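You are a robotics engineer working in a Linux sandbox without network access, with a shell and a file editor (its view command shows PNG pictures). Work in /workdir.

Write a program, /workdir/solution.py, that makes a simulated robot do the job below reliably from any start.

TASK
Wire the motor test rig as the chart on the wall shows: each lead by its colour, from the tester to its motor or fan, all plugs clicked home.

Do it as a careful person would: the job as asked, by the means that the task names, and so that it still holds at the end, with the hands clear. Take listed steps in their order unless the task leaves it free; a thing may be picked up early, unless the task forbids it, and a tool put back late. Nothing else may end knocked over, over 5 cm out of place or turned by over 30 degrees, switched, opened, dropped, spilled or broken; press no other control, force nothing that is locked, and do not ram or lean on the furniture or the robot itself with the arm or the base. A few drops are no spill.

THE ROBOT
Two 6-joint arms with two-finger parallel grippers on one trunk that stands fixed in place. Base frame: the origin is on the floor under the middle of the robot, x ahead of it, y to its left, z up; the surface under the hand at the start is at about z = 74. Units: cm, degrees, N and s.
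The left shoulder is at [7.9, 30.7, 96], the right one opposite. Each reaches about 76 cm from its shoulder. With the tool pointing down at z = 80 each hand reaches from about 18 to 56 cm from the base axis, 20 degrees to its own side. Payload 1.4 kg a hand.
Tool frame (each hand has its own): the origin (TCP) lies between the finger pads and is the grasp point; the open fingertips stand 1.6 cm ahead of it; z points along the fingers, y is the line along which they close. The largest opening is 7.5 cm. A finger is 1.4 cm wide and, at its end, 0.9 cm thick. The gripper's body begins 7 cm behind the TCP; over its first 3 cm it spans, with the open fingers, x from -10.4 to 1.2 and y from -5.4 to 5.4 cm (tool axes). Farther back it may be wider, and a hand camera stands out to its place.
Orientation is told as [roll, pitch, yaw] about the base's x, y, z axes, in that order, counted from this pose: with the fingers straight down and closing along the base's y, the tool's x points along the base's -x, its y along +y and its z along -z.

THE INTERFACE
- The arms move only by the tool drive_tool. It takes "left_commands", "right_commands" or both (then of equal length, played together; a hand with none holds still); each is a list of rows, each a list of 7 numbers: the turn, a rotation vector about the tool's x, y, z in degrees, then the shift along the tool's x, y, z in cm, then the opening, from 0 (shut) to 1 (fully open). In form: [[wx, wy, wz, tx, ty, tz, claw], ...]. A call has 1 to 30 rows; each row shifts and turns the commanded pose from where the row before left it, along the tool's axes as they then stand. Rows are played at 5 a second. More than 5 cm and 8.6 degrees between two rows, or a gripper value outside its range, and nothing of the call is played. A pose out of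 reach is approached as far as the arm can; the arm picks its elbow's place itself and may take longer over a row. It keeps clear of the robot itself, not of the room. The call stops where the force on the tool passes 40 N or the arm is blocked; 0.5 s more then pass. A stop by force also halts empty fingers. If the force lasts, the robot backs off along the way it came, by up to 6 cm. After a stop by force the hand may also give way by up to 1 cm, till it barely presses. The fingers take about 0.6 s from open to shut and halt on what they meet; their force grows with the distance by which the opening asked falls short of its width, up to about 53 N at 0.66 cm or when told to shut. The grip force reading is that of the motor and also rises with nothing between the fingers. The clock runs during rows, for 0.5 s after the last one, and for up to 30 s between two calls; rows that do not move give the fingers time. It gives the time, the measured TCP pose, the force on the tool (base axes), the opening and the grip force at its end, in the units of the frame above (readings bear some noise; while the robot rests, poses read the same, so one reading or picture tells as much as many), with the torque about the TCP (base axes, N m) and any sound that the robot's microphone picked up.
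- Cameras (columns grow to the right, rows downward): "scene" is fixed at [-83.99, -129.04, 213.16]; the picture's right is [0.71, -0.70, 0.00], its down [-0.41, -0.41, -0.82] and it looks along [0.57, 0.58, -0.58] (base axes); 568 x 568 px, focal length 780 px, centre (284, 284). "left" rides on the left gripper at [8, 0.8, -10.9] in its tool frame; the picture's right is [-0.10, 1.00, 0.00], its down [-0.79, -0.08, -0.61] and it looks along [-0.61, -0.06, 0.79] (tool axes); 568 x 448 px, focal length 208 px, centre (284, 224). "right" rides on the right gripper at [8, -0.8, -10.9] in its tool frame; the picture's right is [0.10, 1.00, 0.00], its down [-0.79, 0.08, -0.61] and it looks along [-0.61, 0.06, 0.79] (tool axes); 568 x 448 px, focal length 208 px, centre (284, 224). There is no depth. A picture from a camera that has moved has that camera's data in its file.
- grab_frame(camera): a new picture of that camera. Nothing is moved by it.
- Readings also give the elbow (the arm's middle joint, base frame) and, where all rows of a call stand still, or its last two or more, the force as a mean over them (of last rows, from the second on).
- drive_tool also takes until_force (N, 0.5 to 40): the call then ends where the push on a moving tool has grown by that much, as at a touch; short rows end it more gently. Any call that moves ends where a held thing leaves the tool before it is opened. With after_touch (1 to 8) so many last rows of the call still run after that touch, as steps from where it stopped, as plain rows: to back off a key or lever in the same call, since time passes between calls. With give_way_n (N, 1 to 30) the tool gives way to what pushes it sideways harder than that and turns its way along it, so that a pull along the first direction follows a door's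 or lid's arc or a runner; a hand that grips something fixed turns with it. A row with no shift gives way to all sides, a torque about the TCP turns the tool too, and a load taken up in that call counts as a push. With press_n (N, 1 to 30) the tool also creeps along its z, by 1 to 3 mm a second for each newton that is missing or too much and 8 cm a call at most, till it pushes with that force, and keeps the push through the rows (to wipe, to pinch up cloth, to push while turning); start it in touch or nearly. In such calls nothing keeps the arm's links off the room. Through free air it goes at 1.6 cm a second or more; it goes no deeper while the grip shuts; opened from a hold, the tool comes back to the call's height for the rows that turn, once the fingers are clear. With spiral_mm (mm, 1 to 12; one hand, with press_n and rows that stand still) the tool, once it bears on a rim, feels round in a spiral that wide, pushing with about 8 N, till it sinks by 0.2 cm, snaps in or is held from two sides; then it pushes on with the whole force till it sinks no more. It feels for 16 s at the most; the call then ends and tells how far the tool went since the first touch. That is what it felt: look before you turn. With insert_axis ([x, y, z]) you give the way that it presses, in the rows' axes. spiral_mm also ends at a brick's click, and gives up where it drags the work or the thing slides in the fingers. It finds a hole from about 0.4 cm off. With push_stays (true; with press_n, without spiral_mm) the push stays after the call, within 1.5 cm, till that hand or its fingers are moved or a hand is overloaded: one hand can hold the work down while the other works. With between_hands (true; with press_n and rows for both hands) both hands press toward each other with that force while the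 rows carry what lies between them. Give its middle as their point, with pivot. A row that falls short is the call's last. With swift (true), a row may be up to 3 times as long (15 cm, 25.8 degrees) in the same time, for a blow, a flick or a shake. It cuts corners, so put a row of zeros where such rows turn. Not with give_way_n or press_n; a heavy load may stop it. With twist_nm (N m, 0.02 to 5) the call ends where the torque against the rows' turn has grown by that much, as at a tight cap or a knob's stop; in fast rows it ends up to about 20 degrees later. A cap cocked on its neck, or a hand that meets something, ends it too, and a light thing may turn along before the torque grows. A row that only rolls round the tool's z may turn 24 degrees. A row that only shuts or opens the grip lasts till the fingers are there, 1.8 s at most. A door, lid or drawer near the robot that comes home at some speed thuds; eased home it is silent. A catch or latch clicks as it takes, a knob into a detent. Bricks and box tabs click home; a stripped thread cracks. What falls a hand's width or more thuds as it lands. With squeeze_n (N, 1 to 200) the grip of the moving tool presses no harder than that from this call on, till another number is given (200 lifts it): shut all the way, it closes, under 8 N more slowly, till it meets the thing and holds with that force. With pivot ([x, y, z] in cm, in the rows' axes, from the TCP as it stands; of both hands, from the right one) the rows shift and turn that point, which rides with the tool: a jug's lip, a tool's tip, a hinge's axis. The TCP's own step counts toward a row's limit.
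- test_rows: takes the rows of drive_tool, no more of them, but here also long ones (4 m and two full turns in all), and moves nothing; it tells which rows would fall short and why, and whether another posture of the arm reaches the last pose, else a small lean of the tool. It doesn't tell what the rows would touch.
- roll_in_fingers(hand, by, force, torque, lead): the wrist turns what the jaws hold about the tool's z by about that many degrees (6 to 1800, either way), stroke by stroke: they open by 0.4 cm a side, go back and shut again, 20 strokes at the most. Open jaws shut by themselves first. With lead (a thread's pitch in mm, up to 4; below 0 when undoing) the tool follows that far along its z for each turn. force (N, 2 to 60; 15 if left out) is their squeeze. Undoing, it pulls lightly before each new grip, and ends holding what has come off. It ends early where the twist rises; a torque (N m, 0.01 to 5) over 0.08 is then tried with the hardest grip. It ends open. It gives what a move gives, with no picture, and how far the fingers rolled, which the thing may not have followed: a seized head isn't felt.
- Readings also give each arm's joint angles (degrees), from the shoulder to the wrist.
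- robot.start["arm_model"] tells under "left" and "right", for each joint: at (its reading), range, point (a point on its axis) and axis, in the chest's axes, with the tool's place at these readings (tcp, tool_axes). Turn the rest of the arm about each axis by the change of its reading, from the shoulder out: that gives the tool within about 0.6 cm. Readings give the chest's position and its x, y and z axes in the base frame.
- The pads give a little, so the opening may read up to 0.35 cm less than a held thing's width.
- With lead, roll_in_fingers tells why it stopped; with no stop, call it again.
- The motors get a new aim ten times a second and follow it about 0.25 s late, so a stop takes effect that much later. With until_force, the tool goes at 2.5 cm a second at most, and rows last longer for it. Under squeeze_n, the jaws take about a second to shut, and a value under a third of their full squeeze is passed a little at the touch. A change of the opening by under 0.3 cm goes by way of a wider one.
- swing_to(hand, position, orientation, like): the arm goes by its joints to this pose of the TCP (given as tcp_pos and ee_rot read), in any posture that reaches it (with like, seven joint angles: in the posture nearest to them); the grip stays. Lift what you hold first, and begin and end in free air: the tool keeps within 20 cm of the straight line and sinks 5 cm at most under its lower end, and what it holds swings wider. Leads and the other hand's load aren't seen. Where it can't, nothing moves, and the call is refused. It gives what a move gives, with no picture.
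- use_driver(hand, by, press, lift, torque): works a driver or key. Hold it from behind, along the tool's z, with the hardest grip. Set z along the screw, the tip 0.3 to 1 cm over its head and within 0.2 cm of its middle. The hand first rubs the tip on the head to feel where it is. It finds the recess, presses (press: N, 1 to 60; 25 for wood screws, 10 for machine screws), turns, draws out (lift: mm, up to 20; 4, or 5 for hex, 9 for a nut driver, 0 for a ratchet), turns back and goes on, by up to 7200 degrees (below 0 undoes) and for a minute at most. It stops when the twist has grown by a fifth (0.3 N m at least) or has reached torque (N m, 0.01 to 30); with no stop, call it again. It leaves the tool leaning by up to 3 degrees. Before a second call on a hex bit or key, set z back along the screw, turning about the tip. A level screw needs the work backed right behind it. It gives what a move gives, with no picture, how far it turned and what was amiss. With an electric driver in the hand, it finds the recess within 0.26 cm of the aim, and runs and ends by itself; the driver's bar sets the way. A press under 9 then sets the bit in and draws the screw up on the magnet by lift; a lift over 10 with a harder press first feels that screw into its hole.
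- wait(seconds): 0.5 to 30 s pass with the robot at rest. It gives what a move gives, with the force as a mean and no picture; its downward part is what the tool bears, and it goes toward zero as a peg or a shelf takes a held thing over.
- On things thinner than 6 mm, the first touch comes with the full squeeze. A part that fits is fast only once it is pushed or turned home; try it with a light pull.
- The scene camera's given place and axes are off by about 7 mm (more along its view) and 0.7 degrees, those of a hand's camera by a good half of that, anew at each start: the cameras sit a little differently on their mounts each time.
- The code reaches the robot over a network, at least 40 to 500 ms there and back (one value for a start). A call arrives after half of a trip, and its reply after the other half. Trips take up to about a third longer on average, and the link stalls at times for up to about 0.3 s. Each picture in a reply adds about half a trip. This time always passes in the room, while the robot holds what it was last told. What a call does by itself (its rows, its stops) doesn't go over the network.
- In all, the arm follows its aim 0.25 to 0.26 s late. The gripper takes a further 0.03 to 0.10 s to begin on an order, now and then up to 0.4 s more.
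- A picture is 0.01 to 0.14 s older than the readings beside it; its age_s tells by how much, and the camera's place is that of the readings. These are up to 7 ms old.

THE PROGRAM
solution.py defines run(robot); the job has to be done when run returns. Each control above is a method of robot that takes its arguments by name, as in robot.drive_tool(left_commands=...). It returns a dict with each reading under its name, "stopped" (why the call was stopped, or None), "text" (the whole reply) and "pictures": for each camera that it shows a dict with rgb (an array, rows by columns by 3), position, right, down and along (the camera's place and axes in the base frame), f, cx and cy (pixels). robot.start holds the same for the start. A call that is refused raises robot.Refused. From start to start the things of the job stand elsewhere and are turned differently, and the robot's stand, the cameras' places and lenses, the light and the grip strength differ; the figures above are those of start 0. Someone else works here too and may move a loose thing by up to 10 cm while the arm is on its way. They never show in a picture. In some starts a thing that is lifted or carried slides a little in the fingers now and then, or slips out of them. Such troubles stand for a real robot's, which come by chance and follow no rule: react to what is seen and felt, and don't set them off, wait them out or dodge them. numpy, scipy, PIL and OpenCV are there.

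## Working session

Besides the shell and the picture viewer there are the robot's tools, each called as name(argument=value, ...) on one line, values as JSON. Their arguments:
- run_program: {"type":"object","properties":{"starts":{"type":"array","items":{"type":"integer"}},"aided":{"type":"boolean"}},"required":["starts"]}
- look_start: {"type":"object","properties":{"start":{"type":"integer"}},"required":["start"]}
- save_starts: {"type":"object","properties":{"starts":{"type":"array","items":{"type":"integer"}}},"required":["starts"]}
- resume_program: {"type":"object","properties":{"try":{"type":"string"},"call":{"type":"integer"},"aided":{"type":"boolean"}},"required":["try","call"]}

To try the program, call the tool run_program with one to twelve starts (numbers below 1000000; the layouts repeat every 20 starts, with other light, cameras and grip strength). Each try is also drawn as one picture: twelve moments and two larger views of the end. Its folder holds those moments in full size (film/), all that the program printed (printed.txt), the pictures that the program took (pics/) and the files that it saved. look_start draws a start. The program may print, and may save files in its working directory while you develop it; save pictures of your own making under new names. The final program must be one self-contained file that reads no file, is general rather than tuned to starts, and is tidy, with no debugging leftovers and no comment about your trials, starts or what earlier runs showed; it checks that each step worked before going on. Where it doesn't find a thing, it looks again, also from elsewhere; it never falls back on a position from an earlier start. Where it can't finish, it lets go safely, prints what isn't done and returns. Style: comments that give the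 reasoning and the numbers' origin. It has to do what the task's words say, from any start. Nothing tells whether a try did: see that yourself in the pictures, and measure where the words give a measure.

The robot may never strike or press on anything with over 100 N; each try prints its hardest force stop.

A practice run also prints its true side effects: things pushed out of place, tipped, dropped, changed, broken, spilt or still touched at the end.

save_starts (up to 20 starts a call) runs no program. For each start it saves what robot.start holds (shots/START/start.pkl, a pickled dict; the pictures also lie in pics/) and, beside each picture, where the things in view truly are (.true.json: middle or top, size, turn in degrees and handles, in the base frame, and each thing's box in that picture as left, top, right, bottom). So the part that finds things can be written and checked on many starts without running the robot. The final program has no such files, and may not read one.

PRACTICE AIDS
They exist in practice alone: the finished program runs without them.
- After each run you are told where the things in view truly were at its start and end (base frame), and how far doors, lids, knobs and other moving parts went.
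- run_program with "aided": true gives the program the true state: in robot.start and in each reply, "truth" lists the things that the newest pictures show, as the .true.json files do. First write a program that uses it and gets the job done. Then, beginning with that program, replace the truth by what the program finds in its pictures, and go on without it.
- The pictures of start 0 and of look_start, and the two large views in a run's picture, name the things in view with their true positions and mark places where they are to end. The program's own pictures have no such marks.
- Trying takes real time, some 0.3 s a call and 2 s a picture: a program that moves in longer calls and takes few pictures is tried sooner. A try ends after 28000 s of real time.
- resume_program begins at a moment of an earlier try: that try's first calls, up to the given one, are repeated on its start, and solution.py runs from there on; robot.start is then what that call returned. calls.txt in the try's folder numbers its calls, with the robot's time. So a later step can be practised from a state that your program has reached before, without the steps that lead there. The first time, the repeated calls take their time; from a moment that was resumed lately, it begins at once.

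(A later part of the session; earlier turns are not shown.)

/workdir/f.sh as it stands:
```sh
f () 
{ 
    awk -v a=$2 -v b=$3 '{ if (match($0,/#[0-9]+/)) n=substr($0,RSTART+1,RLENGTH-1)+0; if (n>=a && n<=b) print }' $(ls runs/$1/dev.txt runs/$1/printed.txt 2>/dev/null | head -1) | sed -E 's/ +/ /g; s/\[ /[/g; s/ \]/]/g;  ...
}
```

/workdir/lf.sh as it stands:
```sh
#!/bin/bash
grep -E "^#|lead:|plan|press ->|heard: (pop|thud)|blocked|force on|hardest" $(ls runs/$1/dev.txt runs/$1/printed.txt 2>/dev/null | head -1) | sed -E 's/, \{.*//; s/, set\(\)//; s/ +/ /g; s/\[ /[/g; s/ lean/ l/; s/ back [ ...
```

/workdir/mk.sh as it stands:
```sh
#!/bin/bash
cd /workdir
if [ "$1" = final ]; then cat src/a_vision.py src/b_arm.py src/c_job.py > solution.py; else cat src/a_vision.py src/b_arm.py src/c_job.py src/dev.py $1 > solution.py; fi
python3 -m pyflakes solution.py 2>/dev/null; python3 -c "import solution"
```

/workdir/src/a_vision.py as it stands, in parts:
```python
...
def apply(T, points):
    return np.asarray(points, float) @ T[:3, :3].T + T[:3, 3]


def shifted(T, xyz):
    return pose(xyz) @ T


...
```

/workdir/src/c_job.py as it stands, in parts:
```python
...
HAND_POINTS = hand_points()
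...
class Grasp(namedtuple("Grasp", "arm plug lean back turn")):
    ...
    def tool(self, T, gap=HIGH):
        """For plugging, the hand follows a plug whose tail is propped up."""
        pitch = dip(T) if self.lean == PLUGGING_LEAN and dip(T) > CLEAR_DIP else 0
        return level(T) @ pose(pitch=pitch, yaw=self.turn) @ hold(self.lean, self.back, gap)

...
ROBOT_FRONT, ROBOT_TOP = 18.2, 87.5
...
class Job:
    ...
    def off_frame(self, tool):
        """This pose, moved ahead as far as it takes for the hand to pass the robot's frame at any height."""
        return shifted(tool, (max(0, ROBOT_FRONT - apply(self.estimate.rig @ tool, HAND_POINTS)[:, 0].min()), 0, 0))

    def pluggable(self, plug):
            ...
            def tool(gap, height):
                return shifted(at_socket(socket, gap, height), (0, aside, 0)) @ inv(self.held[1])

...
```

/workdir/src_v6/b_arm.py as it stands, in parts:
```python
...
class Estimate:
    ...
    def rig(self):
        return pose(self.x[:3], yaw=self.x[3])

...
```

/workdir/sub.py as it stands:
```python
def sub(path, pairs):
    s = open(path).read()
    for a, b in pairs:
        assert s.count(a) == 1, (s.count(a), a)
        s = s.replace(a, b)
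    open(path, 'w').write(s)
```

```bash
cd /workdir; cat > e2.py <<'E'
from sub import sub
sub('src/c_job.py', [
("""        \"\"\"This pose, moved ahead as far as it takes for the hand to pass the robot's frame at any height.\"\"\"
        return shifted(tool, (max(0, ROBOT_FRONT - apply(self.estimate.rig @ tool, HAND_POINTS)[:, 0].min()), 0, 0))
""", """        \"\"\"This pose, moved ahead so that the hand passes the robot's frame at any height, but not
        so far that a plug in it would touch the rig.\"\"\"
        overlap = ROBOT_FRONT - apply(self.estimate.rig @ tool, HAND_POINTS)[:, 0].min()
        return shifted(tool, (max(0, min(overlap, -5.5 - tool[0, 3])), 0, 0))
"""),
])
E
python3 e2.py; ./mk.sh; for d in runs/020_* runs/019_* runs/017_*; do echo $d $(grep -h "^rig" $d/dev.txt $d/printed.txt 2>/dev/null | head -1); done
```

```text
runs/020_start20 rig [50.51 -9.55 78.3 -1.3 ] real 1325 cpu 177
runs/020_start25 rig [45.5 2.11 78.2 1.58] real 1126 cpu 140
runs/020_start29 rig [51.09 1.68 78.32 0.81] real 1322 cpu 199
runs/020_start31 rig [51.89 -0.74 78.25 -2.12] real 1123 cpu 145
runs/020_start32 rig [45. -3.58 78.39 -0.03] real 1103 cpu 147
runs/020_start33 rig [39.95 -8.75 78.37 -0.03] real 2744 cpu 451
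runs/020_start34 rig [51.18 1.16 78.32 0.07] real 1387 cpu 217
runs/020_start35 rig [46. -3.75 78.26 0.06] real 1130 cpu 140
runs/020_start36 rig [50.69 0.57 78.14 -0.73] real 1026 cpu 139
runs/020_start37 rig [41.7 -0.21 78.2 -2.45] real 1198 cpu 153
runs/020_start38 rig [50.92 0.61 78.31 -0.87] real 2010 cpu 393
runs/020_start39 rig [45.48 1.81 78.24 1.24] real 2599 cpu 483
runs/019_start10 rig [45.64 1.71 78.45 1.17] real 686 cpu 102
runs/019_start2 rig [49.74 2.89 78.41 2.21] real 1142 cpu 216
runs/019_start3 rig [45.2 -9.65 78.33 -1.2 ] real 1015 cpu 147
runs/019_start4 rig [50.46 1.49 78.16 0.86] real 961 cpu 157
runs/019_start6 rig [47.44 -2.08 77.92 2.41] real 965 cpu 139
runs/019_start7 rig [47.32 -4.35 78.05 -0.41] real 716 cpu 108
runs/017_start0 rig [50.38 -9.37 78.28 -1.05] real 1250 cpu 228
runs/017_start1 rig [52.22 0.37 78.05 -0.75] real 1237 cpu 191
runs/017_start10 rig [45.64 1.62 78.24 1.21] real 1480 cpu 237
runs/017_start13 rig [39.85 -8.63 78.36 0.15] real 1550 cpu 236
runs/017_start5 rig [45.55 2.13 78.15 1.58] real 922 cpu 115
runs/017_start8 rig [ 49.54 -11.17 78.56 -3.26] real 1222 cpu 200
```

run_program(starts=[113,117,119,118,114,109,101,100,108,105,115,116])

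```text
start 113: the program ran to its end; ended at 1111 s after 735 calls; force stops 0; side effects: none; picture: runs/021_start113/film.png
truly, at the start (base frame, cm): red lead middle [24.0, -22.9, 74.3]; red plug middle [33.1, -16.8, 74.6], turned -70.0 degrees; red plug middle [34.9, -21.7, 74.6], turned -70.0 degrees; green lead middle [18.7, 17.8, 74.3]; green plug middle [29.5, 16.3, 74.6], turned -112.0 degrees; green plug middle [27.6, 11.5, 74.6], turned -112.0 degrees; blue lead middle [15.7, -25.4, 74.4]; blue plug middle [26.0, -29.0, 74.6], turned -123.0 degrees; blue plug middle [23.1, -33.4, 74.6], turned -123.0 degrees; yellow lead middle [25.9, 6.8, 74.3]; yellow plug middle [36.0, 11.8, 74.6], turned -86.0 degrees; yellow plug middle [36.4, 6.6, 74.6], turned -86.0 degrees; white lead middle [25.1, -6.8, 74.3]; white plug middle [35.1, -2.2, 74.6], turned -79.0 degrees; white plug middle [36.1, -7.3, 74.6], turned -79.0 degrees
truly, at the end (base frame, cm): red lead middle [31.2, 6.3, 76.9]; red plug middle [39.8, -1.4, 77.9], turned -90.0 degrees; red plug middle [39.7, 13.4, 78.1], turned -87.0 degrees; green lead middle [30.7, 0.5, 76.5]; green plug middle [39.8, -5.1, 78.0], turned -90.0 degrees; green plug middle [39.8, 6.0, 78.1], turned -89.0 degrees; blue lead middle [29.9, -16.0, 76.1]; blue plug middle [39.8, -8.8, 78.0], turned -89.0 degrees; blue plug middle [39.8, -23.5, 78.0], turned -91.0 degrees; yellow lead middle [31.3, -21.3, 77.3]; yellow plug middle [39.8, -30.0, 77.9], turned -90.0 degrees; yellow plug middle [39.8, -12.6, 78.0], turned -86.0 degrees; white lead middle [31.9, -26.4, 76.7]; white plug middle [39.8, -36.5, 78.0], turned -90.0 degrees; white plug middle [39.8, -16.2, 78.0], turned -89.0 degrees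; folded orange t-shirt middle [9.0, -66.6, 77.1], turned -89.0 degrees
red lead: the fingers rest on something
red lead: the fingers didn't close on the plug alone
red lead: the plug isn't as it was
red lead: the cable isn't where it was
red lead: the fingers didn't close on the plug alone
All ten plugs are clicked home.
rig [39.83 -8.71 78.29  0.  ] real 1539 cpu 77

start 117: the program ran to its end; ended at 687 s after 482 calls; force stops 1, the hardest at 40 N; side effects: none; picture: runs/021_start117/film.png
truly, at the start (base frame, cm): red lead middle [26.1, -14.7, 74.3]; red plug middle [35.4, -8.9, 74.6], turned -72.0 degrees; red plug middle [37.0, -13.9, 74.6], turned -72.0 degrees; green lead middle [16.1, 21.1, 74.3]; green plug middle [26.9, 22.8, 74.6], turned -95.0 degrees; green plug middle [26.4, 17.6, 74.6], turned -95.0 degrees; blue lead middle [26.2, -29.6, 74.3]; blue plug middle [35.7, -24.1, 74.6], turned -74.0 degrees; blue plug middle [37.1, -29.1, 74.6], turned -74.0 degrees; yellow lead middle [24.5, 10.0, 74.3]; yellow plug middle [33.8, 15.9, 74.6], turned -72.0 degrees; yellow plug middle [35.4, 10.9, 74.6], turned -72.0 degrees; white lead middle [25.1, 0.2, 74.3]; white plug middle [35.3, 4.1, 74.6], turned -83.0 degrees; white plug middle [36.0, -1.0, 74.6], turned -83.0 degrees
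truly, at the end (base frame, cm): red lead middle [31.2, 16.0, 76.4]; red plug middle [39.7, 23.4, 78.0], turned 93.0 degrees; red plug middle [39.8, 8.6, 78.0], turned 90.0 degrees; green lead middle [29.6, 10.2, 75.9]; green plug middle [39.8, 16.0, 77.8], turned -90.0 degrees; green plug middle [39.8, 4.9, 78.0], turned -91.0 degrees; blue lead middle [31.3, -6.1, 76.2]; blue plug middle [39.7, -13.4, 78.0], turned -93.0 degrees; blue plug middle [39.8, 1.2, 77.9], turned -90.0 degrees; yellow lead middle [31.5, -11.3, 76.4]; yellow plug middle [39.8, -20.0, 77.9], turned -90.0 degrees; yellow plug middle [39.8, -2.6, 78.0], turned -86.0 degrees; white lead middle [31.9, -16.2, 76.7]; white plug middle [39.8, -26.4, 78.0], turned -92.0 degrees; white plug middle [39.8, -6.3, 78.0], turned -87.0 degrees; folded orange t-shirt middle [9.0, -56.6, 77.1], turned -89.0 degrees
red lead: the hand was stopped on its way
red lead: the fingers didn't close on the plug alone
All ten plugs are clicked home.
rig [41.72 -0.21 78.05 -2.44] real 1168 cpu 41

start 119: the program ran to its end; ended at 986 s after 564 calls; force stops 0; side effects: none; picture: runs/021_start119/film.png
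truly, at the start (base frame, cm): red lead middle [26.9, -10.1, 74.4]; red plug middle [37.1, -6.3, 74.6], turned -84.0 degrees; red plug middle [37.7, -11.4, 74.6], turned -84.0 degrees; green lead middle [21.0, 23.4, 74.3]; green plug middle [31.9, 24.4, 74.6], turned -99.0 degrees; green plug middle [31.1, 19.3, 74.6], turned -99.0 degrees; blue lead middle [16.2, -12.5, 74.2]; blue plug middle [27.1, -11.8, 74.6], turned -100.0 degrees; blue plug middle [26.3, -16.9, 74.6], turned -100.0 degrees; yellow lead middle [25.4, 14.9, 74.3]; yellow plug middle [35.9, 11.7, 74.6], turned -121.0 degrees; yellow plug middle [33.2, 7.2, 74.6], turned -121.0 degrees; white lead middle [32.2, 2.9, 74.3]; white plug middle [42.1, 8.2, 74.6], turned -85.0 degrees; white plug middle [42.6, 3.0, 74.6], turned -85.0 degrees
truly, at the end (base frame, cm): red lead middle [34.8, 16.3, 75.9]; red plug middle [44.8, 23.5, 77.8], turned -90.0 degrees; red plug middle [44.7, 8.6, 78.1], turned -91.0 degrees; green lead middle [34.6, 10.4, 76.1]; green plug middle [44.8, 16.0, 78.0], turned -90.0 degrees; green plug middle [44.8, 4.9, 78.1], turned -90.0 degrees; blue lead middle [34.9, -6.3, 75.8]; blue plug middle [44.8, 1.1, 78.0], turned -88.0 degrees; blue plug middle [44.7, -13.4, 78.0], turned -91.0 degrees; yellow lead middle [36.4, -11.1, 76.5]; yellow plug middle [44.8, -19.9, 77.9], turned -92.0 degrees; yellow plug middle [44.8, -2.6, 78.0], turned -87.0 degrees; white lead middle [35.6, -16.9, 76.1]; white plug middle [44.8, -6.2, 78.0], turned -89.0 degrees; white plug middle [44.8, -26.4, 78.0], turned -92.0 degrees; folded orange t-shirt middle [14.1, -56.6, 77.1], turned -89.0 degrees
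white lead: the plug slipped out
All ten plugs are clicked home.
rig [45.38  1.86 78.28  1.23] real 1442 cpu 55

start 118: the program ran to its end; ended at 639 s after 411 calls; force stops 0; side effects: none; picture: runs/021_start118/film.png
truly, at the start (base frame, cm): red lead middle [25.4, -0.7, 74.4]; red plug middle [36.3, -0.2, 74.6], turned -100.0 degrees; red plug middle [35.4, -5.2, 74.6], turned -101.0 degrees; green lead middle [28.0, 19.0, 74.3]; green plug middle [37.0, 25.2, 74.6], turned -70.0 degrees; green plug middle [38.8, 20.3, 74.6], turned -70.0 degrees; blue lead middle [28.0, -11.8, 74.3]; blue plug middle [38.9, -11.0, 74.6], turned -99.0 degrees; blue plug middle [38.1, -16.1, 74.6], turned -99.0 degrees; yellow lead middle [29.9, 7.5, 74.3]; yellow plug middle [40.0, 11.9, 74.6], turned -80.0 degrees; yellow plug middle [40.9, 6.8, 74.6], turned -80.0 degrees; white lead middle [36.4, -0.5, 74.3]; white plug middle [46.6, 3.4, 74.6], turned -83.0 degrees; white plug middle [47.3, -1.8, 74.6], turned -83.0 degrees
truly, at the end (base frame, cm): red lead middle [41.2, 16.1, 76.5]; red plug middle [49.8, 8.6, 78.1], turned -90.0 degrees; red plug middle [49.8, 23.5, 78.0], turned -89.0 degrees; green lead middle [39.6, 10.3, 76.1]; green plug middle [49.8, 16.0, 78.0], turned -89.0 degrees; green plug middle [49.8, 4.9, 78.0], turned -90.0 degrees; blue lead middle [41.3, -6.1, 76.3]; blue plug middle [49.8, -13.4, 78.1], turned -93.0 degrees; blue plug middle [49.8, 1.1, 78.1], turned -89.0 degrees; yellow lead middle [41.6, -11.2, 76.5]; yellow plug middle [49.8, -20.0, 78.0], turned -90.0 degrees; yellow plug middle [49.8, -2.5, 78.0], turned -89.0 degrees; white lead middle [40.6, -16.3, 76.2]; white plug middle [49.8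, -6.2, 78.0], turned -89.0 degrees; white plug middle [49.8, -26.5, 78.1], turned -90.0 degrees; folded orange t-shirt middle [19.0, -56.6, 77.1], turned -89.0 degrees
All ten plugs are clicked home.
rig [50.93  0.41 78.3  -0.95] real 1046 cpu 34

start 114: the program ran to its end; ended at 568 s after 417 calls; force stops 0; side effects: none; picture: runs/021_start114/film.png
truly, at the start (base frame, cm): red lead middle [35.9, -11.3, 74.3]; red plug middle [46.8, -10.4, 74.6], turned -99.0 degrees; red plug middle [46.0, -15.5, 74.6], turned -99.0 degrees; green lead middle [33.2, 25.7, 74.3]; green plug middle [43.3, 30.0, 74.6], turned -81.0 degrees; green plug middle [44.1, 24.9, 74.6], turned -81.0 degrees; blue lead middle [31.3, -25.3, 74.3]; blue plug middle [42.2, -24.0, 74.6], turned -97.0 degrees; blue plug middle [41.6, -29.1, 74.6], turned -97.0 degrees; yellow lead middle [30.4, 7.5, 74.3]; yellow plug middle [40.5, 11.8, 74.6], turned -81.0 degrees; yellow plug middle [41.4, 6.6, 74.6], turned -81.0 degrees; white lead middle [33.5, -0.3, 74.3]; white plug middle [44.2, 1.8, 74.6], turned -93.0 degrees; white plug middle [44.0, -3.4, 74.6], turned -93.0 degrees
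truly, at the end (base frame, cm): red lead middle [40.8, 15.8, 76.3]; red plug middle [49.8, 23.5, 78.1], turned -88.0 degrees; red plug middle [49.8, 8.6, 78.0], turned -90.0 degrees; green lead middle [39.5, 10.3, 76.0]; green plug middle [49.8, 16.0, 78.0], turned -90.0 degrees; green plug middle [49.7, 4.9, 78.0], turned -91.0 degrees; blue lead middle [41.4, -6.1, 76.2]; blue plug middle [49.8, -13.4, 78.0], turned -92.0 degrees; blue plug middle [49.8, 1.2, 78.0], turned -89.0 degrees; yellow lead middle [41.5, -11.0, 76.1]; yellow plug middle [49.7, -20.0, 77.8], turned -91.0 degrees; yellow plug middle [49.8, -2.5, 78.0], turned -89.0 degrees; white lead middle [40.6, -16.3, 76.1]; white plug middle [49.8, -6.2, 78.0], turned -90.0 degrees; white plug middle [49.8, -26.5, 78.0], turned -91.0 degrees; folded orange t-shirt middle [19.1, -56.6, 77.1], turned -89.0 degrees
All ten plugs are clicked home.
rig [51.16  1.07 78.24  0.13] real 962 cpu 34

start 109: the program ran to its end; ended at 789 s after 468 calls; force stops 0; side effects: none; picture: runs/021_start109/film.png
truly, at the start (base frame, cm): red lead middle [28.8, -13.9, 74.5]; red plug middle [37.7, -7.4, 74.6], turned -68.0 degrees; red plug middle [39.5, -12.3, 74.6], turned -66.0 degrees; green lead middle [29.2, 16.9, 74.4]; green plug middle [38.1, 23.2, 74.6], turned -68.0 degrees; green plug middle [39.9, 18.5, 74.6], turned -69.0 degrees; blue lead middle [28.3, -20.7, 74.4]; blue plug middle [39.4, -21.1, 74.6], turned -104.0 degrees; blue plug middle [37.8, -26.1, 74.6], turned -106.0 degrees; yellow lead middle [30.8, 11.4, 74.4]; yellow plug middle [41.3, 14.2, 74.6], turned -87.0 degrees; yellow plug middle [41.6, 9.3, 74.6], turned -89.0 degrees; white lead middle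 [35.1, -11.4, 74.3]; white plug middle [45.5, -8.2, 74.6], turned -86.0 degrees; white plug middle [46.0, -13.4, 74.6], turned -86.0 degrees
truly, at the end (base frame, cm): red lead middle [41.1, 16.0, 76.5]; red plug middle [49.8, 8.6, 78.1], turned -90.0 degrees; red plug middle [49.7, 23.4, 78.1], turned -88.0 degrees; green lead middle [39.6, 10.3, 76.1]; green plug middle [49.8, 16.0, 78.0], turned -89.0 degrees; green plug middle [49.8, 4.9, 78.1], turned -90.0 degrees; blue lead middle [41.3, -6.2, 76.4]; blue plug middle [49.8, -13.5, 78.1], turned -90.0 degrees; blue plug middle [49.8, 1.2, 78.0], turned -89.0 degrees; yellow lead middle [41.2, -11.2, 77.0]; yellow plug middle [49.8, -2.5, 78.0], turned 90.0 degrees; yellow plug middle [49.9, -20.0, 78.0], turned 90.0 degrees; white lead middle [40.6, -16.2, 76.0]; white plug middle [49.8, -6.2, 78.0], turned -89.0 degrees; white plug middle [49.8, -26.4, 78.0], turned -92.0 degrees; folded orange t-shirt middle [19.0, -56.6, 77.1], turned -89.0 degrees
All ten plugs are clicked home.
rig [51.1   1.72 78.26  0.86] real 1199 cpu 42

start 101: the program ran to its end; ended at 911 s after 495 calls; force stops 0; side effects: none; picture: runs/021_start101/film.png
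truly, at the start (base frame, cm): red lead middle [28.4, -16.9, 74.3]; red plug middle [35.8, -8.8, 74.6], turned -57.0 degrees; red plug middle [38.7, -13.2, 74.6], turned -57.0 degrees; green lead middle [33.8, 22.2, 74.4]; green plug middle [42.7, 28.9, 74.6], turned -63.0 degrees; green plug middle [44.1, 24.6, 74.6], turned -66.0 degrees; blue lead middle [35.1, -15.3, 74.5]; blue plug middle [45.2, -11.8, 74.6], turned -84.0 degrees; blue plug middle [45.7, -16.9, 74.6], turned -84.0 degrees; yellow lead middle [34.4, 16.2, 74.4]; yellow plug middle [44.9, 19.4, 74.6], turned -84.0 degrees; yellow plug middle [45.3, 14.3, 74.6], turned -87.0 degrees; white lead middle [31.6, -5.4, 74.3]; white plug middle [38.6, 3.0, 74.6], turned -54.0 degrees; white plug middle [41.7, -1.2, 74.6], turned -54.0 degrees; folded orange t-shirt middle [19.1, -56.6, 77.1], turned -89.0 degrees
truly, at the end (base frame, cm): red lead middle [41.2, 16.1, 76.5]; red plug middle [49.8, 8.6, 78.1], turned -90.0 degrees; red plug middle [49.8, 23.5, 78.0], turned -89.0 degrees; green lead middle [39.5, 10.3, 76.1]; green plug middle [49.7, 16.0, 78.0], turned -90.0 degrees; green plug middle [49.8, 4.9, 78.1], turned -90.0 degrees; blue lead middle [41.6, -5.6, 76.3]; blue plug middle [49.7, -13.4, 78.1], turned -93.0 degrees; blue plug middle [49.8, 1.2, 78.0], turned -90.0 degrees; yellow lead middle [41.3, -11.1, 76.8]; yellow plug middle [49.8, -20.0, 77.9], turned -90.0 degrees; yellow plug middle [49.8, -2.5, 78.1], turned -88.0 degrees; white lead middle [40.4, -16.5, 76.2]; white plug middle [49.7, -6.3, 78.0], turned -85.0 degrees; white plug middle [49.7, -26.4, 78.2], turned -92.0 degrees; folded orange t-shirt middle [19.1, -56.6, 77.1], turned -89.0 degrees
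All ten plugs are clicked home.
rig [52.22  0.52 77.96 -0.64] real 1278 cpu 45

start 100: the program ran to its end; ended at 834 s after 532 calls; force stops 0; side effects: none; picture: runs/021_start100/film.png
truly, at the start (base frame, cm): red lead middle [28.6, -24.0, 74.4]; red plug middle [37.9, -19.1, 74.6], turned -83.0 degrees; red plug middle [40.2, -25.2, 74.6], turned -84.0 degrees; green lead middle [26.5, 14.6, 74.3]; green plug middle [37.4, 14.2, 74.6], turned -106.0 degrees; green plug middle [36.0, 9.2, 74.6], turned -106.0 degrees; blue lead middle [28.0, -28.3, 74.4]; blue plug middle [38.4, -31.3, 74.6], turned -120.0 degrees; blue plug middle [36.1, -35.8, 74.6], turned -119.0 degrees; yellow lead middle [36.0, -1.2, 74.3]; yellow plug middle [46.1, 3.3, 74.6], turned -79.0 degrees; yellow plug middle [46.7, -1.8, 74.6], turned -79.0 degrees; white lead middle [34.0, -8.9, 74.4]; white plug middle [44.5, -9.0, 74.6], turned -106.0 degrees; white plug middle [44.2, -13.4, 74.6], turned -106.0 degrees
truly, at the end (base frame, cm): red lead middle [39.9, 5.5, 76.1]; red plug middle [49.7, 13.5, 78.0], turned -90.0 degrees; red plug middle [49.8, -1.3, 78.1], turned -92.0 degrees; green lead middle [39.5, 0.6, 75.8]; green plug middle [49.7, 6.0, 77.8], turned -89.0 degrees; green plug middle [49.7, -5.0, 78.1], turned -92.0 degrees; blue lead middle [41.4, -16.1, 76.3]; blue plug middle [49.8, -8.8, 78.1], turned -90.0 degrees; yellow lead middle [41.6, -21.2, 76.5]; yellow plug middle [49.8, -30.0, 78.0], turned -90.0 degrees; yellow plug middle [49.8, -12.5, 78.1], turned -89.0 degrees; white lead middle [41.5, -26.3, 77.1]; white plug middle [49.8, -36.5, 78.1], turned -92.0 degrees; white plug middle [49.7, -16.2, 78.2], turned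 -89.0 degrees; folded orange t-shirt middle [19.0, -66.6, 77.1], turned -89.0 degrees; folded orange t-shirt middle [19.3, -66.2, 75.0], turned -91.0 degrees
red lead: the plug didn't click home
All ten plugs are clicked home.
rig [50.43 -9.36 78.29 -1.04] real 1348 cpu 52

start 108: the program ran to its end; ended at 998 s after 710 calls; force stops 0; side effects: none; picture: runs/021_start108/film.png
truly, at the start (base frame, cm): red lead middle [29.3, -23.8, 74.3]; red plug middle [36.8, -16.2, 74.6], turned -63.0 degrees; red plug middle [39.9, -20.4, 74.6], turned -58.0 degrees; green lead middle [24.4, 0.3, 74.3]; green plug middle [33.5, 6.3, 74.6], turned -70.0 degrees; green plug middle [35.2, 1.4, 74.6], turned -70.0 degrees; blue lead middle [24.9, -27.1, 74.4]; blue plug middle [35.9, -26.0, 74.6], turned -97.0 degrees; blue plug middle [35.0, -30.9, 74.6], turned -94.0 degrees; yellow lead middle [35.5, 3.2, 74.4]; yellow plug middle [44.7, 9.6, 74.6], turned -76.0 degrees; yellow plug middle [46.0, 4.5, 74.6], turned -76.0 degrees; white lead middle [36.2, -4.7, 74.3]; white plug middle [47.1, -4.9, 74.6], turned -105.0 degrees; white plug middle [45.8, -9.9, 74.6], turned -105.0 degrees
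truly, at the end (base frame, cm): red lead middle [41.2, 6.1, 76.5]; red plug middle [49.8, -1.4, 78.1], turned -91.0 degrees; red plug middle [49.8, 13.5, 78.1], turned -89.0 degrees; green lead middle [39.6, 0.4, 76.1]; green plug middle [49.8, 6.0, 78.1], turned -90.0 degrees; green plug middle [49.8, -5.1, 78.1], turned -90.0 degrees; blue lead middle [41.2, -15.5, 76.4]; blue plug middle [49.7, -23.3, 78.0], turned -97.0 degrees; blue plug middle [49.7, -8.8, 78.1], turned -89.0 degrees; yellow lead middle [41.7, -21.5, 76.2]; yellow plug middle [49.8, -30.0, 78.0], turned -90.0 degrees; yellow plug middle [49.7, -12.7, 78.0], turned -83.0 degrees; white lead middle [40.4, -26.4, 76.1]; white plug middle [49.7, -16.3, 78.0], turned -85.0 degrees; white plug middle [49.7, -36.4, 78.1], turned -93.0 degrees; folded orange t-shirt middle [19.0, -66.6, 77.1], turned -89.0 degrees
white lead: the plug didn't click home
blue lead: the plug didn't click home
All ten plugs are clicked home.
rig [ 49.53 -11.03  78.67  -3.23] real 1513 cpu 65

start 105: the program ran to its end; ended at 852 s after 457 calls; force stops 0; side effects: none; picture: runs/021_start105/film.png
truly, at the start (base frame, cm): red lead middle [25.1, -10.8, 74.3]; red plug middle [35.5, -6.8, 74.6], turned -81.0 degrees; red plug middle [35.9, -11.9, 74.6], turned -82.0 degrees; green lead middle [15.1, 14.6, 74.1]; green plug middle [25.9, 16.9, 74.6], turned -92.0 degrees; green plug middle [25.4, 11.5, 74.6], turned -91.0 degrees; blue lead middle [30.4, -19.0, 74.3]; blue plug middle [40.9, -20.0, 74.6], turned -111.0 degrees; blue plug middle [39.9, -25.2, 74.6], turned -113.0 degrees; yellow lead middle [31.7, 15.6, 74.3]; yellow plug middle [42.5, 17.5, 74.6], turned -94.0 degrees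; yellow plug middle [42.3, 12.3, 74.6], turned -94.0 degrees; white lead middle [30.3, 7.1, 74.3]; white plug middle [41.3, 8.0, 74.6], turned -101.0 degrees; white plug middle [40.3, 2.9, 74.6], turned -101.0 degrees
truly, at the end (base frame, cm): red lead middle [36.2, 16.0, 76.4]; red plug middle [44.8, 8.6, 78.1], turned -90.0 degrees; red plug middle [44.8, 23.5, 78.0], turned -88.0 degrees; green lead middle [34.6, 10.4, 76.0]; green plug middle [44.8, 16.0, 78.0], turned -90.0 degrees; green plug middle [44.7, 4.9, 78.1], turned -91.0 degrees; blue lead middle [36.3, -6.1, 76.2]; blue plug middle [44.8, -13.4, 78.1], turned -92.0 degrees; blue plug middle [44.8, 1.2, 77.9], turned -90.0 degrees; yellow lead middle [36.7, -11.0, 76.2]; yellow plug middle [44.8, -19.9, 77.9], turned -92.0 degrees; yellow plug middle [44.8, -2.5, 78.0], turned -90.0 degrees; white lead middle [36.5, -16.4, 77.2]; white plug middle [44.8, -26.5, 77.9], turned -90.0 degrees; white plug middle [44.8, -6.2, 78.0], turned -90.0 degrees; folded orange t-shirt middle [14.1, -56.6, 77.1], turned -89.0 degrees
All ten plugs are clicked home.
rig [45.53  2.13 78.22  1.63] real 1222 cpu 39

start 115: the program ran to its end; ended at 1125 s after 625 calls; force stops 0; side effects: none; picture: runs/021_start115/film.png
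truly, at the start (base frame, cm): red lead middle [31.2, -10.0, 74.3]; red plug middle [41.3, -14.1, 74.6], turned -126.0 degrees; red plug middle [38.3, -18.3, 74.6], turned -126.0 degrees; green lead middle [28.1, 20.6, 74.3]; green plug middle [38.5, 24.1, 74.6], turned -85.0 degrees; green plug middle [38.9, 18.9, 74.6], turned -85.0 degrees; blue lead middle [22.6, -23.7, 74.3]; blue plug middle [33.5, -25.1, 74.6], turned -111.0 degrees; blue plug middle [31.6, -30.0, 74.6], turned -111.0 degrees; yellow lead middle [22.1, 4.3, 74.4]; yellow plug middle [32.9, 8.2, 74.6], turned -79.0 degrees; yellow plug middle [32.4, 2.5, 74.8], turned -83.0 degrees; white lead middle [27.8, 0.2, 74.3]; white plug middle [38.5, -1.1, 74.6], turned -112.0 degrees; white plug middle [36.9, -6.2, 74.6], turned -111.0 degrees
truly, at the end (base frame, cm): red lead middle [36.1, 11.2, 76.5]; red plug middle [44.8, 3.7, 78.1], turned -94.0 degrees; red plug middle [44.8, 18.5, 78.1], turned -88.0 degrees; green lead middle [34.5, 5.5, 76.2]; green plug middle [44.8, 11.0, 78.0], turned -91.0 degrees; green plug middle [44.7, -0.1, 78.1], turned -91.0 degrees; blue lead middle [34.9, -11.1, 75.9]; blue plug middle [44.8, -3.8, 78.0], turned -89.0 degrees; blue plug middle [44.8, -18.4, 77.9], turned -91.0 degrees; yellow lead middle [35.1, -16.6, 76.4]; yellow plug middle [44.8, -7.6, 78.1], turned -87.0 degrees; yellow plug middle [44.8, -25.0, 78.2], turned -91.0 degrees; white lead middle [36.3, -21.1, 77.0]; white plug middle [44.8, -31.5, 78.0], turned -91.0 degrees; white plug middle [44.8, -11.2, 78.1], turned -89.0 degrees; folded orange t-shirt middle [14.1, -61.6, 77.1], turned -89.0 degrees
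yellow lead: the plug didn't click home
yellow lead: the plug didn't click home
All ten plugs are clicked home.
rig [46.04 -3.59 78.15  0.22] real 1502 cpu 52

start 116: the program ran to its end; ended at 556 s after 395 calls; force stops 0; side effects: none; picture: runs/021_start116/film.png
truly, at the start (base frame, cm): red lead middle [33.6, -9.0, 74.3]; red plug middle [44.7, -7.4, 74.6], turned -91.0 degrees; red plug middle [43.6, -12.1, 74.6], turned -94.0 degrees; green lead middle [29.2, 25.9, 74.3]; green plug middle [40.0, 23.9, 74.6], turned -114.0 degrees; green plug middle [37.8, 19.1, 74.6], turned -114.0 degrees; blue lead middle [28.3, -15.8, 74.3]; blue plug middle [39.4, -16.2, 74.6], turned -104.0 degrees; blue plug middle [37.7, -21.1, 74.6], turned -108.0 degrees; yellow lead middle [28.7, 14.2, 74.3]; yellow plug middle [39.7, 15.0, 74.6], turned -99.0 degrees; yellow plug middle [38.8, 9.9, 74.6], turned -99.0 degrees; white lead middle [33.7, -1.3, 74.3]; white plug middle [44.6, 2.7, 74.6], turned -77.0 degrees; white plug middle [43.7, -2.7, 74.6], turned -77.0 degrees; folded orange t-shirt middle [19.1, -56.6, 77.1], turned -89.0 degrees
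truly, at the end (base frame, cm): red lead middle [41.2, 16.1, 76.5]; red plug middle [49.8, 8.6, 78.1], turned -91.0 degrees; red plug middle [49.8, 23.5, 78.0], turned -89.0 degrees; green lead middle [39.6, 10.3, 76.2]; green plug middle [49.8, 16.0, 78.0], turned -90.0 degrees; green plug middle [49.8, 4.9, 78.1], turned -89.0 degrees; blue lead middle [41.2, -6.1, 76.4]; blue plug middle [49.7, -13.3, 78.0], turned -97.0 degrees; blue plug middle [49.8, 1.2, 78.0], turned -89.0 degrees; yellow lead middle [41.7, -11.2, 76.4]; yellow plug middle [49.8, -19.9, 78.1], turned -91.0 degrees; yellow plug middle [49.8, -2.5, 78.0], turned -89.0 degrees; white lead middle [41.8, -16.3, 76.9]; white plug middle [49.8, -26.4, 78.0], turned -92.0 degrees; white plug middle [49.8, -6.3, 78.0], turned -88.0 degrees; folded orange t-shirt middle [19.1, -56.6, 77.1], turned -89.0 degrees
All ten plugs are clicked home.
rig [50.59  0.42 78.24 -0.94] real 926 cpu 31
```

View /workdir/runs/021_start100/film.png

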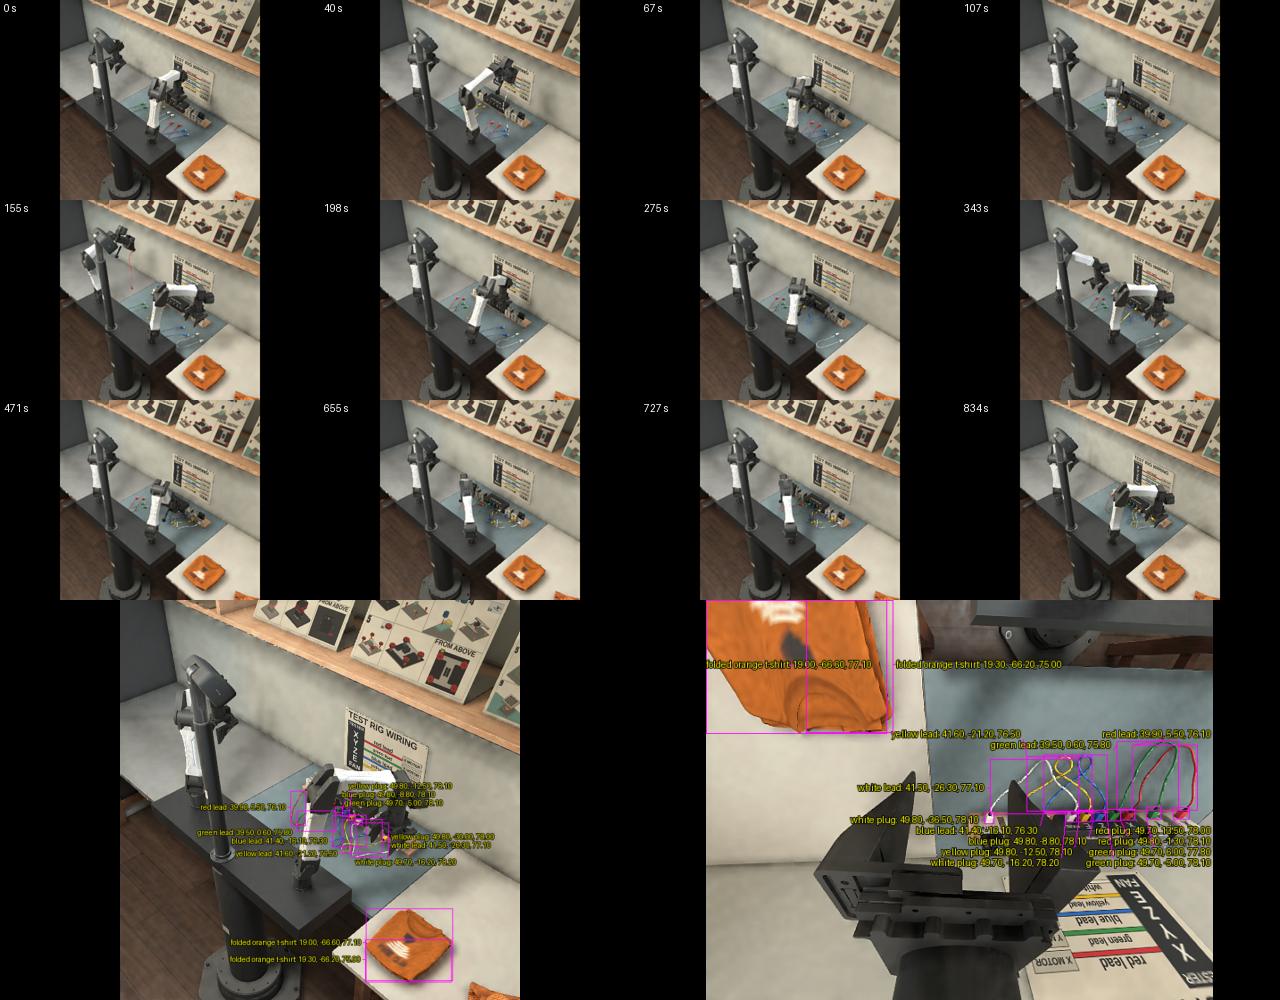

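```bash
cd /workdir; ./lf.sh 021_start117 130 | head -50; grep -hE "thud|pop|leant|force on|blocked" runs/021_*/dev.txt | cut -c1-160; grep -cE "thud" runs/021_*/dev.txt; grep seated runs/021_start100/dev.txt
```

```text
PLAN ('blue', -36) caught awkward 0s
  #18 hoist <right blue [-5 -25 -3] [-1 -1 16] l 40> -36
PLAN ('red', 31) caught awkward 0s
  #46 hoist <left red [-5 -10 -3 ] [-1 -0 18] l 40> 31
PLAN ('white', None) caught awkward 0s
  #78 plug_in <right white [-5 -2 -3] [-1 -2 10] l 50> ('tester', 'FAN') OK
PLAN ('white', None) caught awkward 0s
  #109 plug_in <right white [-5 2 -3] [-1 -2 19] l 50> ('load', 'FAN') OK
PLAN ('blue', None) caught awkward 0s
  #142 plug_in <right blue [-3 -33 -3] [0 -1 -25] l 50> ('load', 'Z') OK
PLAN ('blue', None) caught awkward 0s
  #174 plug_in <right blue [-10 -37 -3] [2 -1 -61] l 50> ('tester', 'Z') OK
PLAN ('yellow', None) caught awkward 0s
  #203 plug_in <left yellow [-5 9 -3] [-1 -2 18] l 50> ('tester', 'E') OK
PLAN ('yellow', None) caught awkward 0s
  #231 plug_in <right yellow [-7 13 -3] [-2 -1 43 ] l 50> ('load', 'E') OK
PLAN ('green', None) caught awkward 0s
  #263 shift <left green [-13 21 -3] [0 -1 -5] l 0> 21
PLAN ('green', None) caught awkward 0s
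  #282 plug_in <left green [-3 10 -3] [-1 -1 3] l 50> ('tester', 'Y') OK
PLAN ('green', None) caught awkward 0s
  #307 plug_in <left green [-7 21 -3] [-2 -0 47 ] l 50> ('load', 'Y') OK
PLAN ('red', None) caught awkward 0s
  #332 shift <left red [-12 25 -3] [1 -1 -33] l 20> 22
PLAN ('red', None) caught awkward 0s
  #349 plug_in <left red [-6 34 -3] [-2 0 26] l 50> ('load', 'X') { #361 stopped in row 20 (left hand): the force on the tool passed its limit at 40 N} !! the hand was stopped on its way
PLAN ('red', None) caught awkward 0s
  #371 plug_in <left red [-4 17 -3] [-0 -4 7] l 50> ('tester', 'X') OK
PLAN ('red', None) caught awkward 0s
  #399 shift <left red [-11 18 -3] [-13 -0 83] l 0> 22 !! the fingers didn't close on the plug alone
PLAN ('red', None) caught awkward 0s
  #415 shift <left red [-11 18 -3] [-21 2 82] l -10> 22
PLAN ('red', None) caught awkward 0s
  #434 shift <left red [-10 21 -3] [-9 4 77] l 20> 22
PLAN ('red', None) caught awkward 0s
  #451 plug_in <left red [-4 19 -3] [-4 1 39] l 50> ('load', 'X') OK
PLAN None caught awkward 0s
  #473 inspect
   #226  stopped in row 10 (right hand): the arm was blocked (hand on something outside); the commanded pose is now the measured one
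   #240  stopped in row 10 (right hand): the arm was blocked (hand on something outside); the commanded pose is now the measured one
   #254  stopped in row 9 (right hand): the arm was blocked; the commanded pose is now the measured one
   #268  stopped in row 9 (right hand): the arm was blocked; the commanded pose is now the measured one
   #251  stopped in row 12 (right hand): the arm was blocked (hand on something outside); the commanded pose is now the measured one
   #264  stopped in row 12 (right hand): the arm was blocked (hand on something outside); the commanded pose is now the measured one
   #277  stopped in row 12 (right hand): the arm was blocked; the commanded pose is now the measured one
   #290  stopped in row 12 (right hand): the arm was blocked (hand on something outside); the commanded pose is now the measured one
   #334  stopped in row 9 (right hand): the arm was blocked (hand on something outside); the commanded pose is now the measured one
   #348  stopped in row 8 (right hand): the arm was blocked (hand on something outside); the commanded pose is now the measured one
   #362  stopped in row 9 (right hand): the arm was blocked (hand on something outside); the commanded pose is now the measured one
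   #376  stopped in row 6 (right hand): the arm was blocked; the commanded pose is now the measured one
   #361  stopped in row 20 (left hand): the force on the tool passed its limit at 40 N (the readings are from after the stop) (hand on the robot's body); the co
   #287  heard: thud | stopped in row 8 (right hand): the held thing left the tool; the commanded pose is now the measured one
runs/021_start100/dev.txt:0
runs/021_start101/dev.txt:0
runs/021_start105/dev.txt:0
runs/021_start108/dev.txt:0
runs/021_start109/dev.txt:0
runs/021_start113/dev.txt:0
runs/021_start114/dev.txt:0
runs/021_start115/dev.txt:0
runs/021_start116/dev.txt:0
runs/021_start117/dev.txt:0
runs/021_start118/dev.txt:0
runs/021_start119/dev.txt:1
  #525 seated -> (('load', 'X'), True, True, [(-0.07, 0.56, 0.91), (-0.22, 0.39, 0.88)])
  #525 seated -> (('load', 'Y'), True, True, [(-0.26, 0.48, 0.99), (-0.29, 0.47, 0.98)])
  #528 seated -> (('tester', 'E'), True, True, [(0.04, 0.49, 0.97), (-0.49, 0.33, 0.8)])
  #528 seated -> (('tester', 'Z'), True, True, [(0.05, 0.48, 0.92), (-0.51, 0.3, 0.75)])
  #528 seated -> (('tester', 'Y'), True, True, [(-0.03, 0.45, 0.98), (-0.57, 0.29, 0.84)])
  #528 seated -> (('tester', 'FAN'), True, True, [(0.02, 0.45, 0.94), (-0.49, 0.33, 0.78)])
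  #528 seated -> (('tester', 'X'), True, True, [(0.04, 0.45, 0.97), (-0.53, 0.31, 0.79)])
  #530 seated -> (('load', 'FAN'), True, True, [(-0.02, 0.53, 0.82), (-0.59, 0.35, 0.59)])
  #530 seated -> (('load', 'E'), True, True, [(-0.1, 0.55, 0.94), (-0.6, 0.35, 0.78)])
  #530 seated -> (('load', 'Z'), True, True, [(-0.04, 0.5, 0.93), (-0.41, 0.34, 0.83)])
```

```bash
cd /workdir; . ./f.sh; grep -c "arm was blocked" runs/021_*/dev.txt | grep -v ":0"; f 021_start108 205 275; echo; f 021_start117 349 362
```

```text
runs/021_start108/dev.txt:4
runs/021_start115/dev.txt:8
 #206 follow white [-9.57 -23.19 -3.46] [0.2 1.1 6.4] s0.41 rel [-2.08 -0.17 2.94] 
 #208 follow white [-9.44 -23.19 -3.56] [0.1 -1.1 6.2] s0.54 rel [-1.86 0.05 1.29] 
 #210 follow white [-9.13 -23.11 -3.57] [0.3 -2.1 8.] s0.61 rel [-1.88 0.09 1.13] 
 #212 pick -> held [-0.12 0. -0.03] [0. 0. 0.] width 1.44
 #213 arc -> top 10 end [-4.1 -27.87 2.] [0. 0. 0.]
 #215 check_hold -> held [-0.14 0. 0.19] [-0.3 -0. 0.] plug [-4.32 -27.75 1.96] [-0.2 0.1 0.6] 
 #217 check_hold -> held [-0.13 0. -0.3] [0. -0.4 -0.1] plug [-3.14 -27.89 -0.22] [0.3 -0.5 -0.] 
 #219 check_hold -> held [-0.15 0. -0.05] [-0.3 -0.4 -0.] plug [-2.63 -27.85 0.4] [-0. 0.2 -0.3] 
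 #226 stopped in row 10 (right hand): the arm was blocked (hand on something outside); the commanded pose is now the measured one
 #227 press -> False tip [0.78 -27.79 -0.06]
 #229 check_hold -> held [-0.13 -0.02 -0.3] [0.2 -0.3 -0.] plug [-2.88 -27.63 0.47] [0.4 -2. 0.2] 
 #231 check_hold -> held [-0.13 0. -0.28] [-0.2 -0.3 -0.1] plug [-3.14 -27.75 0.79] [-0.2 -0.3 0.2] 
 #233 check_hold -> held [-0.14 -0. -0.3] [-0.3 -0.3 -0.1] plug [-2.44 -27.94 0.64] [-0.5 -0.4 0.2] 
 #240 stopped in row 10 (right hand): the arm was blocked (hand on something outside); the commanded pose is now the measured one
 #241 press -> False tip [0.55 -27.89 -0.29]
 #243 check_hold -> held [-0.13 -0. 0.27] [-0.3 -0.3 0.1] plug [-2.86 -27.83 1.31] [-0.2 -2.6 0.4] 
 #245 check_hold -> held [-0.13 -0.01 -0.31] [0.3 -0.2 -0.1] plug [-2.89 -27.91 0.19] [0.2 -0.6 -0.2] 
 #247 check_hold -> held [-0.15 -0. -0.05] [-0.3 -0.3 -0.] plug [-2.74 -27.61 0.54] [-0.4 0. 0.] 
 #254 stopped in row 9 (right hand): the arm was blocked; the commanded pose is now the measured one
 #255 press -> False tip [0.45 -27.7 -0.13]
 #257 check_hold -> held [-0.12 0. 0.46] [-0.3 -0.2 -0.] plug [-2.73 -27.63 1.52] [-0.1 -2.6 0.3] 
 #259 check_hold -> held [-0.15 0.01 -0.04] [0.1 -0.2 -0.1] plug [-2.93 -28.11 0.41] [0.2 -0.7 -0.2] 
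 #261 check_hold -> held [-0.12 -0.02 -0.3] [0. -0.2 -0.] plug [-2.51 -28.28 0.11] [-0.1 -0.2 0.1] 
 #268 stopped in row 9 (right hand): the arm was blocked; the commanded pose is now the measured one
 #269 press -> False tip [0.51 -28.29 -0.36]
white lead: the plug didn't click home
 #271 arc -> top 9 end [-8.8 -27.4 -3.18] [-0.4 -3.2 0.]

#349 t498 plug_in <left red [-6.43 34.7 -3.44] [-2.1 0.4 26.8] s0.65 lean 50.0 back 1.8 turn 0> ('load', 'X')
 #351 look l NOT LOCATED tool [-8.02 33.75 5.56] [0.3 -49.3 26.1] corr [-0.02 0.11 -0.18] [0.1 0.4 -0.]
 #351 follow red [-6.14 34.93 -3.64] [-1. 0.6 25.5] s0.79 rel [-2.2 -0.25 9.2] 
 #351 follow red [-6.2 34.9 -3.6] [-1. 0.7 25.6] s0.79 rel [-2.14 -0.25 9.16] 
 #353 look l NOT LOCATED tool [-8.04 34.03 -0.6] [-0.1 -50.1 26.2] corr [0.03 0. -0.05] [0. 0.1 0.1]
 #353 follow red [-6.38 35.02 -3.55] [-0.6 -0. 27.3] s0.73 rel [-1.93 -0.12 2.95] 
 #355 look l NOT LOCATED tool [-8.1 34. -2.63] [0.2 -49.8 26.5] corr [-0. -0.01 -0.04] [0.1 0. -0.]
 #355 follow red [-6.47 34.86 -3.64] [-0.3 3.2 26.3] s0.64 rel [-1.85 -0.05 1.01] 
 #357 look l NOT LOCATED tool [-7.74 34.13 -2.52] [-0.1 -50.1 27.] corr [0.04 -0.01 -0.03] [0. -0. -0.]
 #357 follow red [-6.33 35.01 -3.63] [-0.3 4.7 26.2] s0.77 rel [-1.65 -0.17 1.11] 
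 #359 pick -> held [-0.12 0. -0.05] [0. 0.1 0.] width 1.46
 #360 arc -> top 15 end [-4.1 22.24 2.] [0. 0. 0.]
 #361 stopped in row 20 (left hand): the force on the tool passed its limit at 40 N (the readings are from after the stop) (hand on the robot's body); the commanded pose is now the measured 
red lead: the hand was stopped on its way
 #362 arc -> top 8 end [-12. 20.7 -3.24] [-0.6 0. 60.]
```

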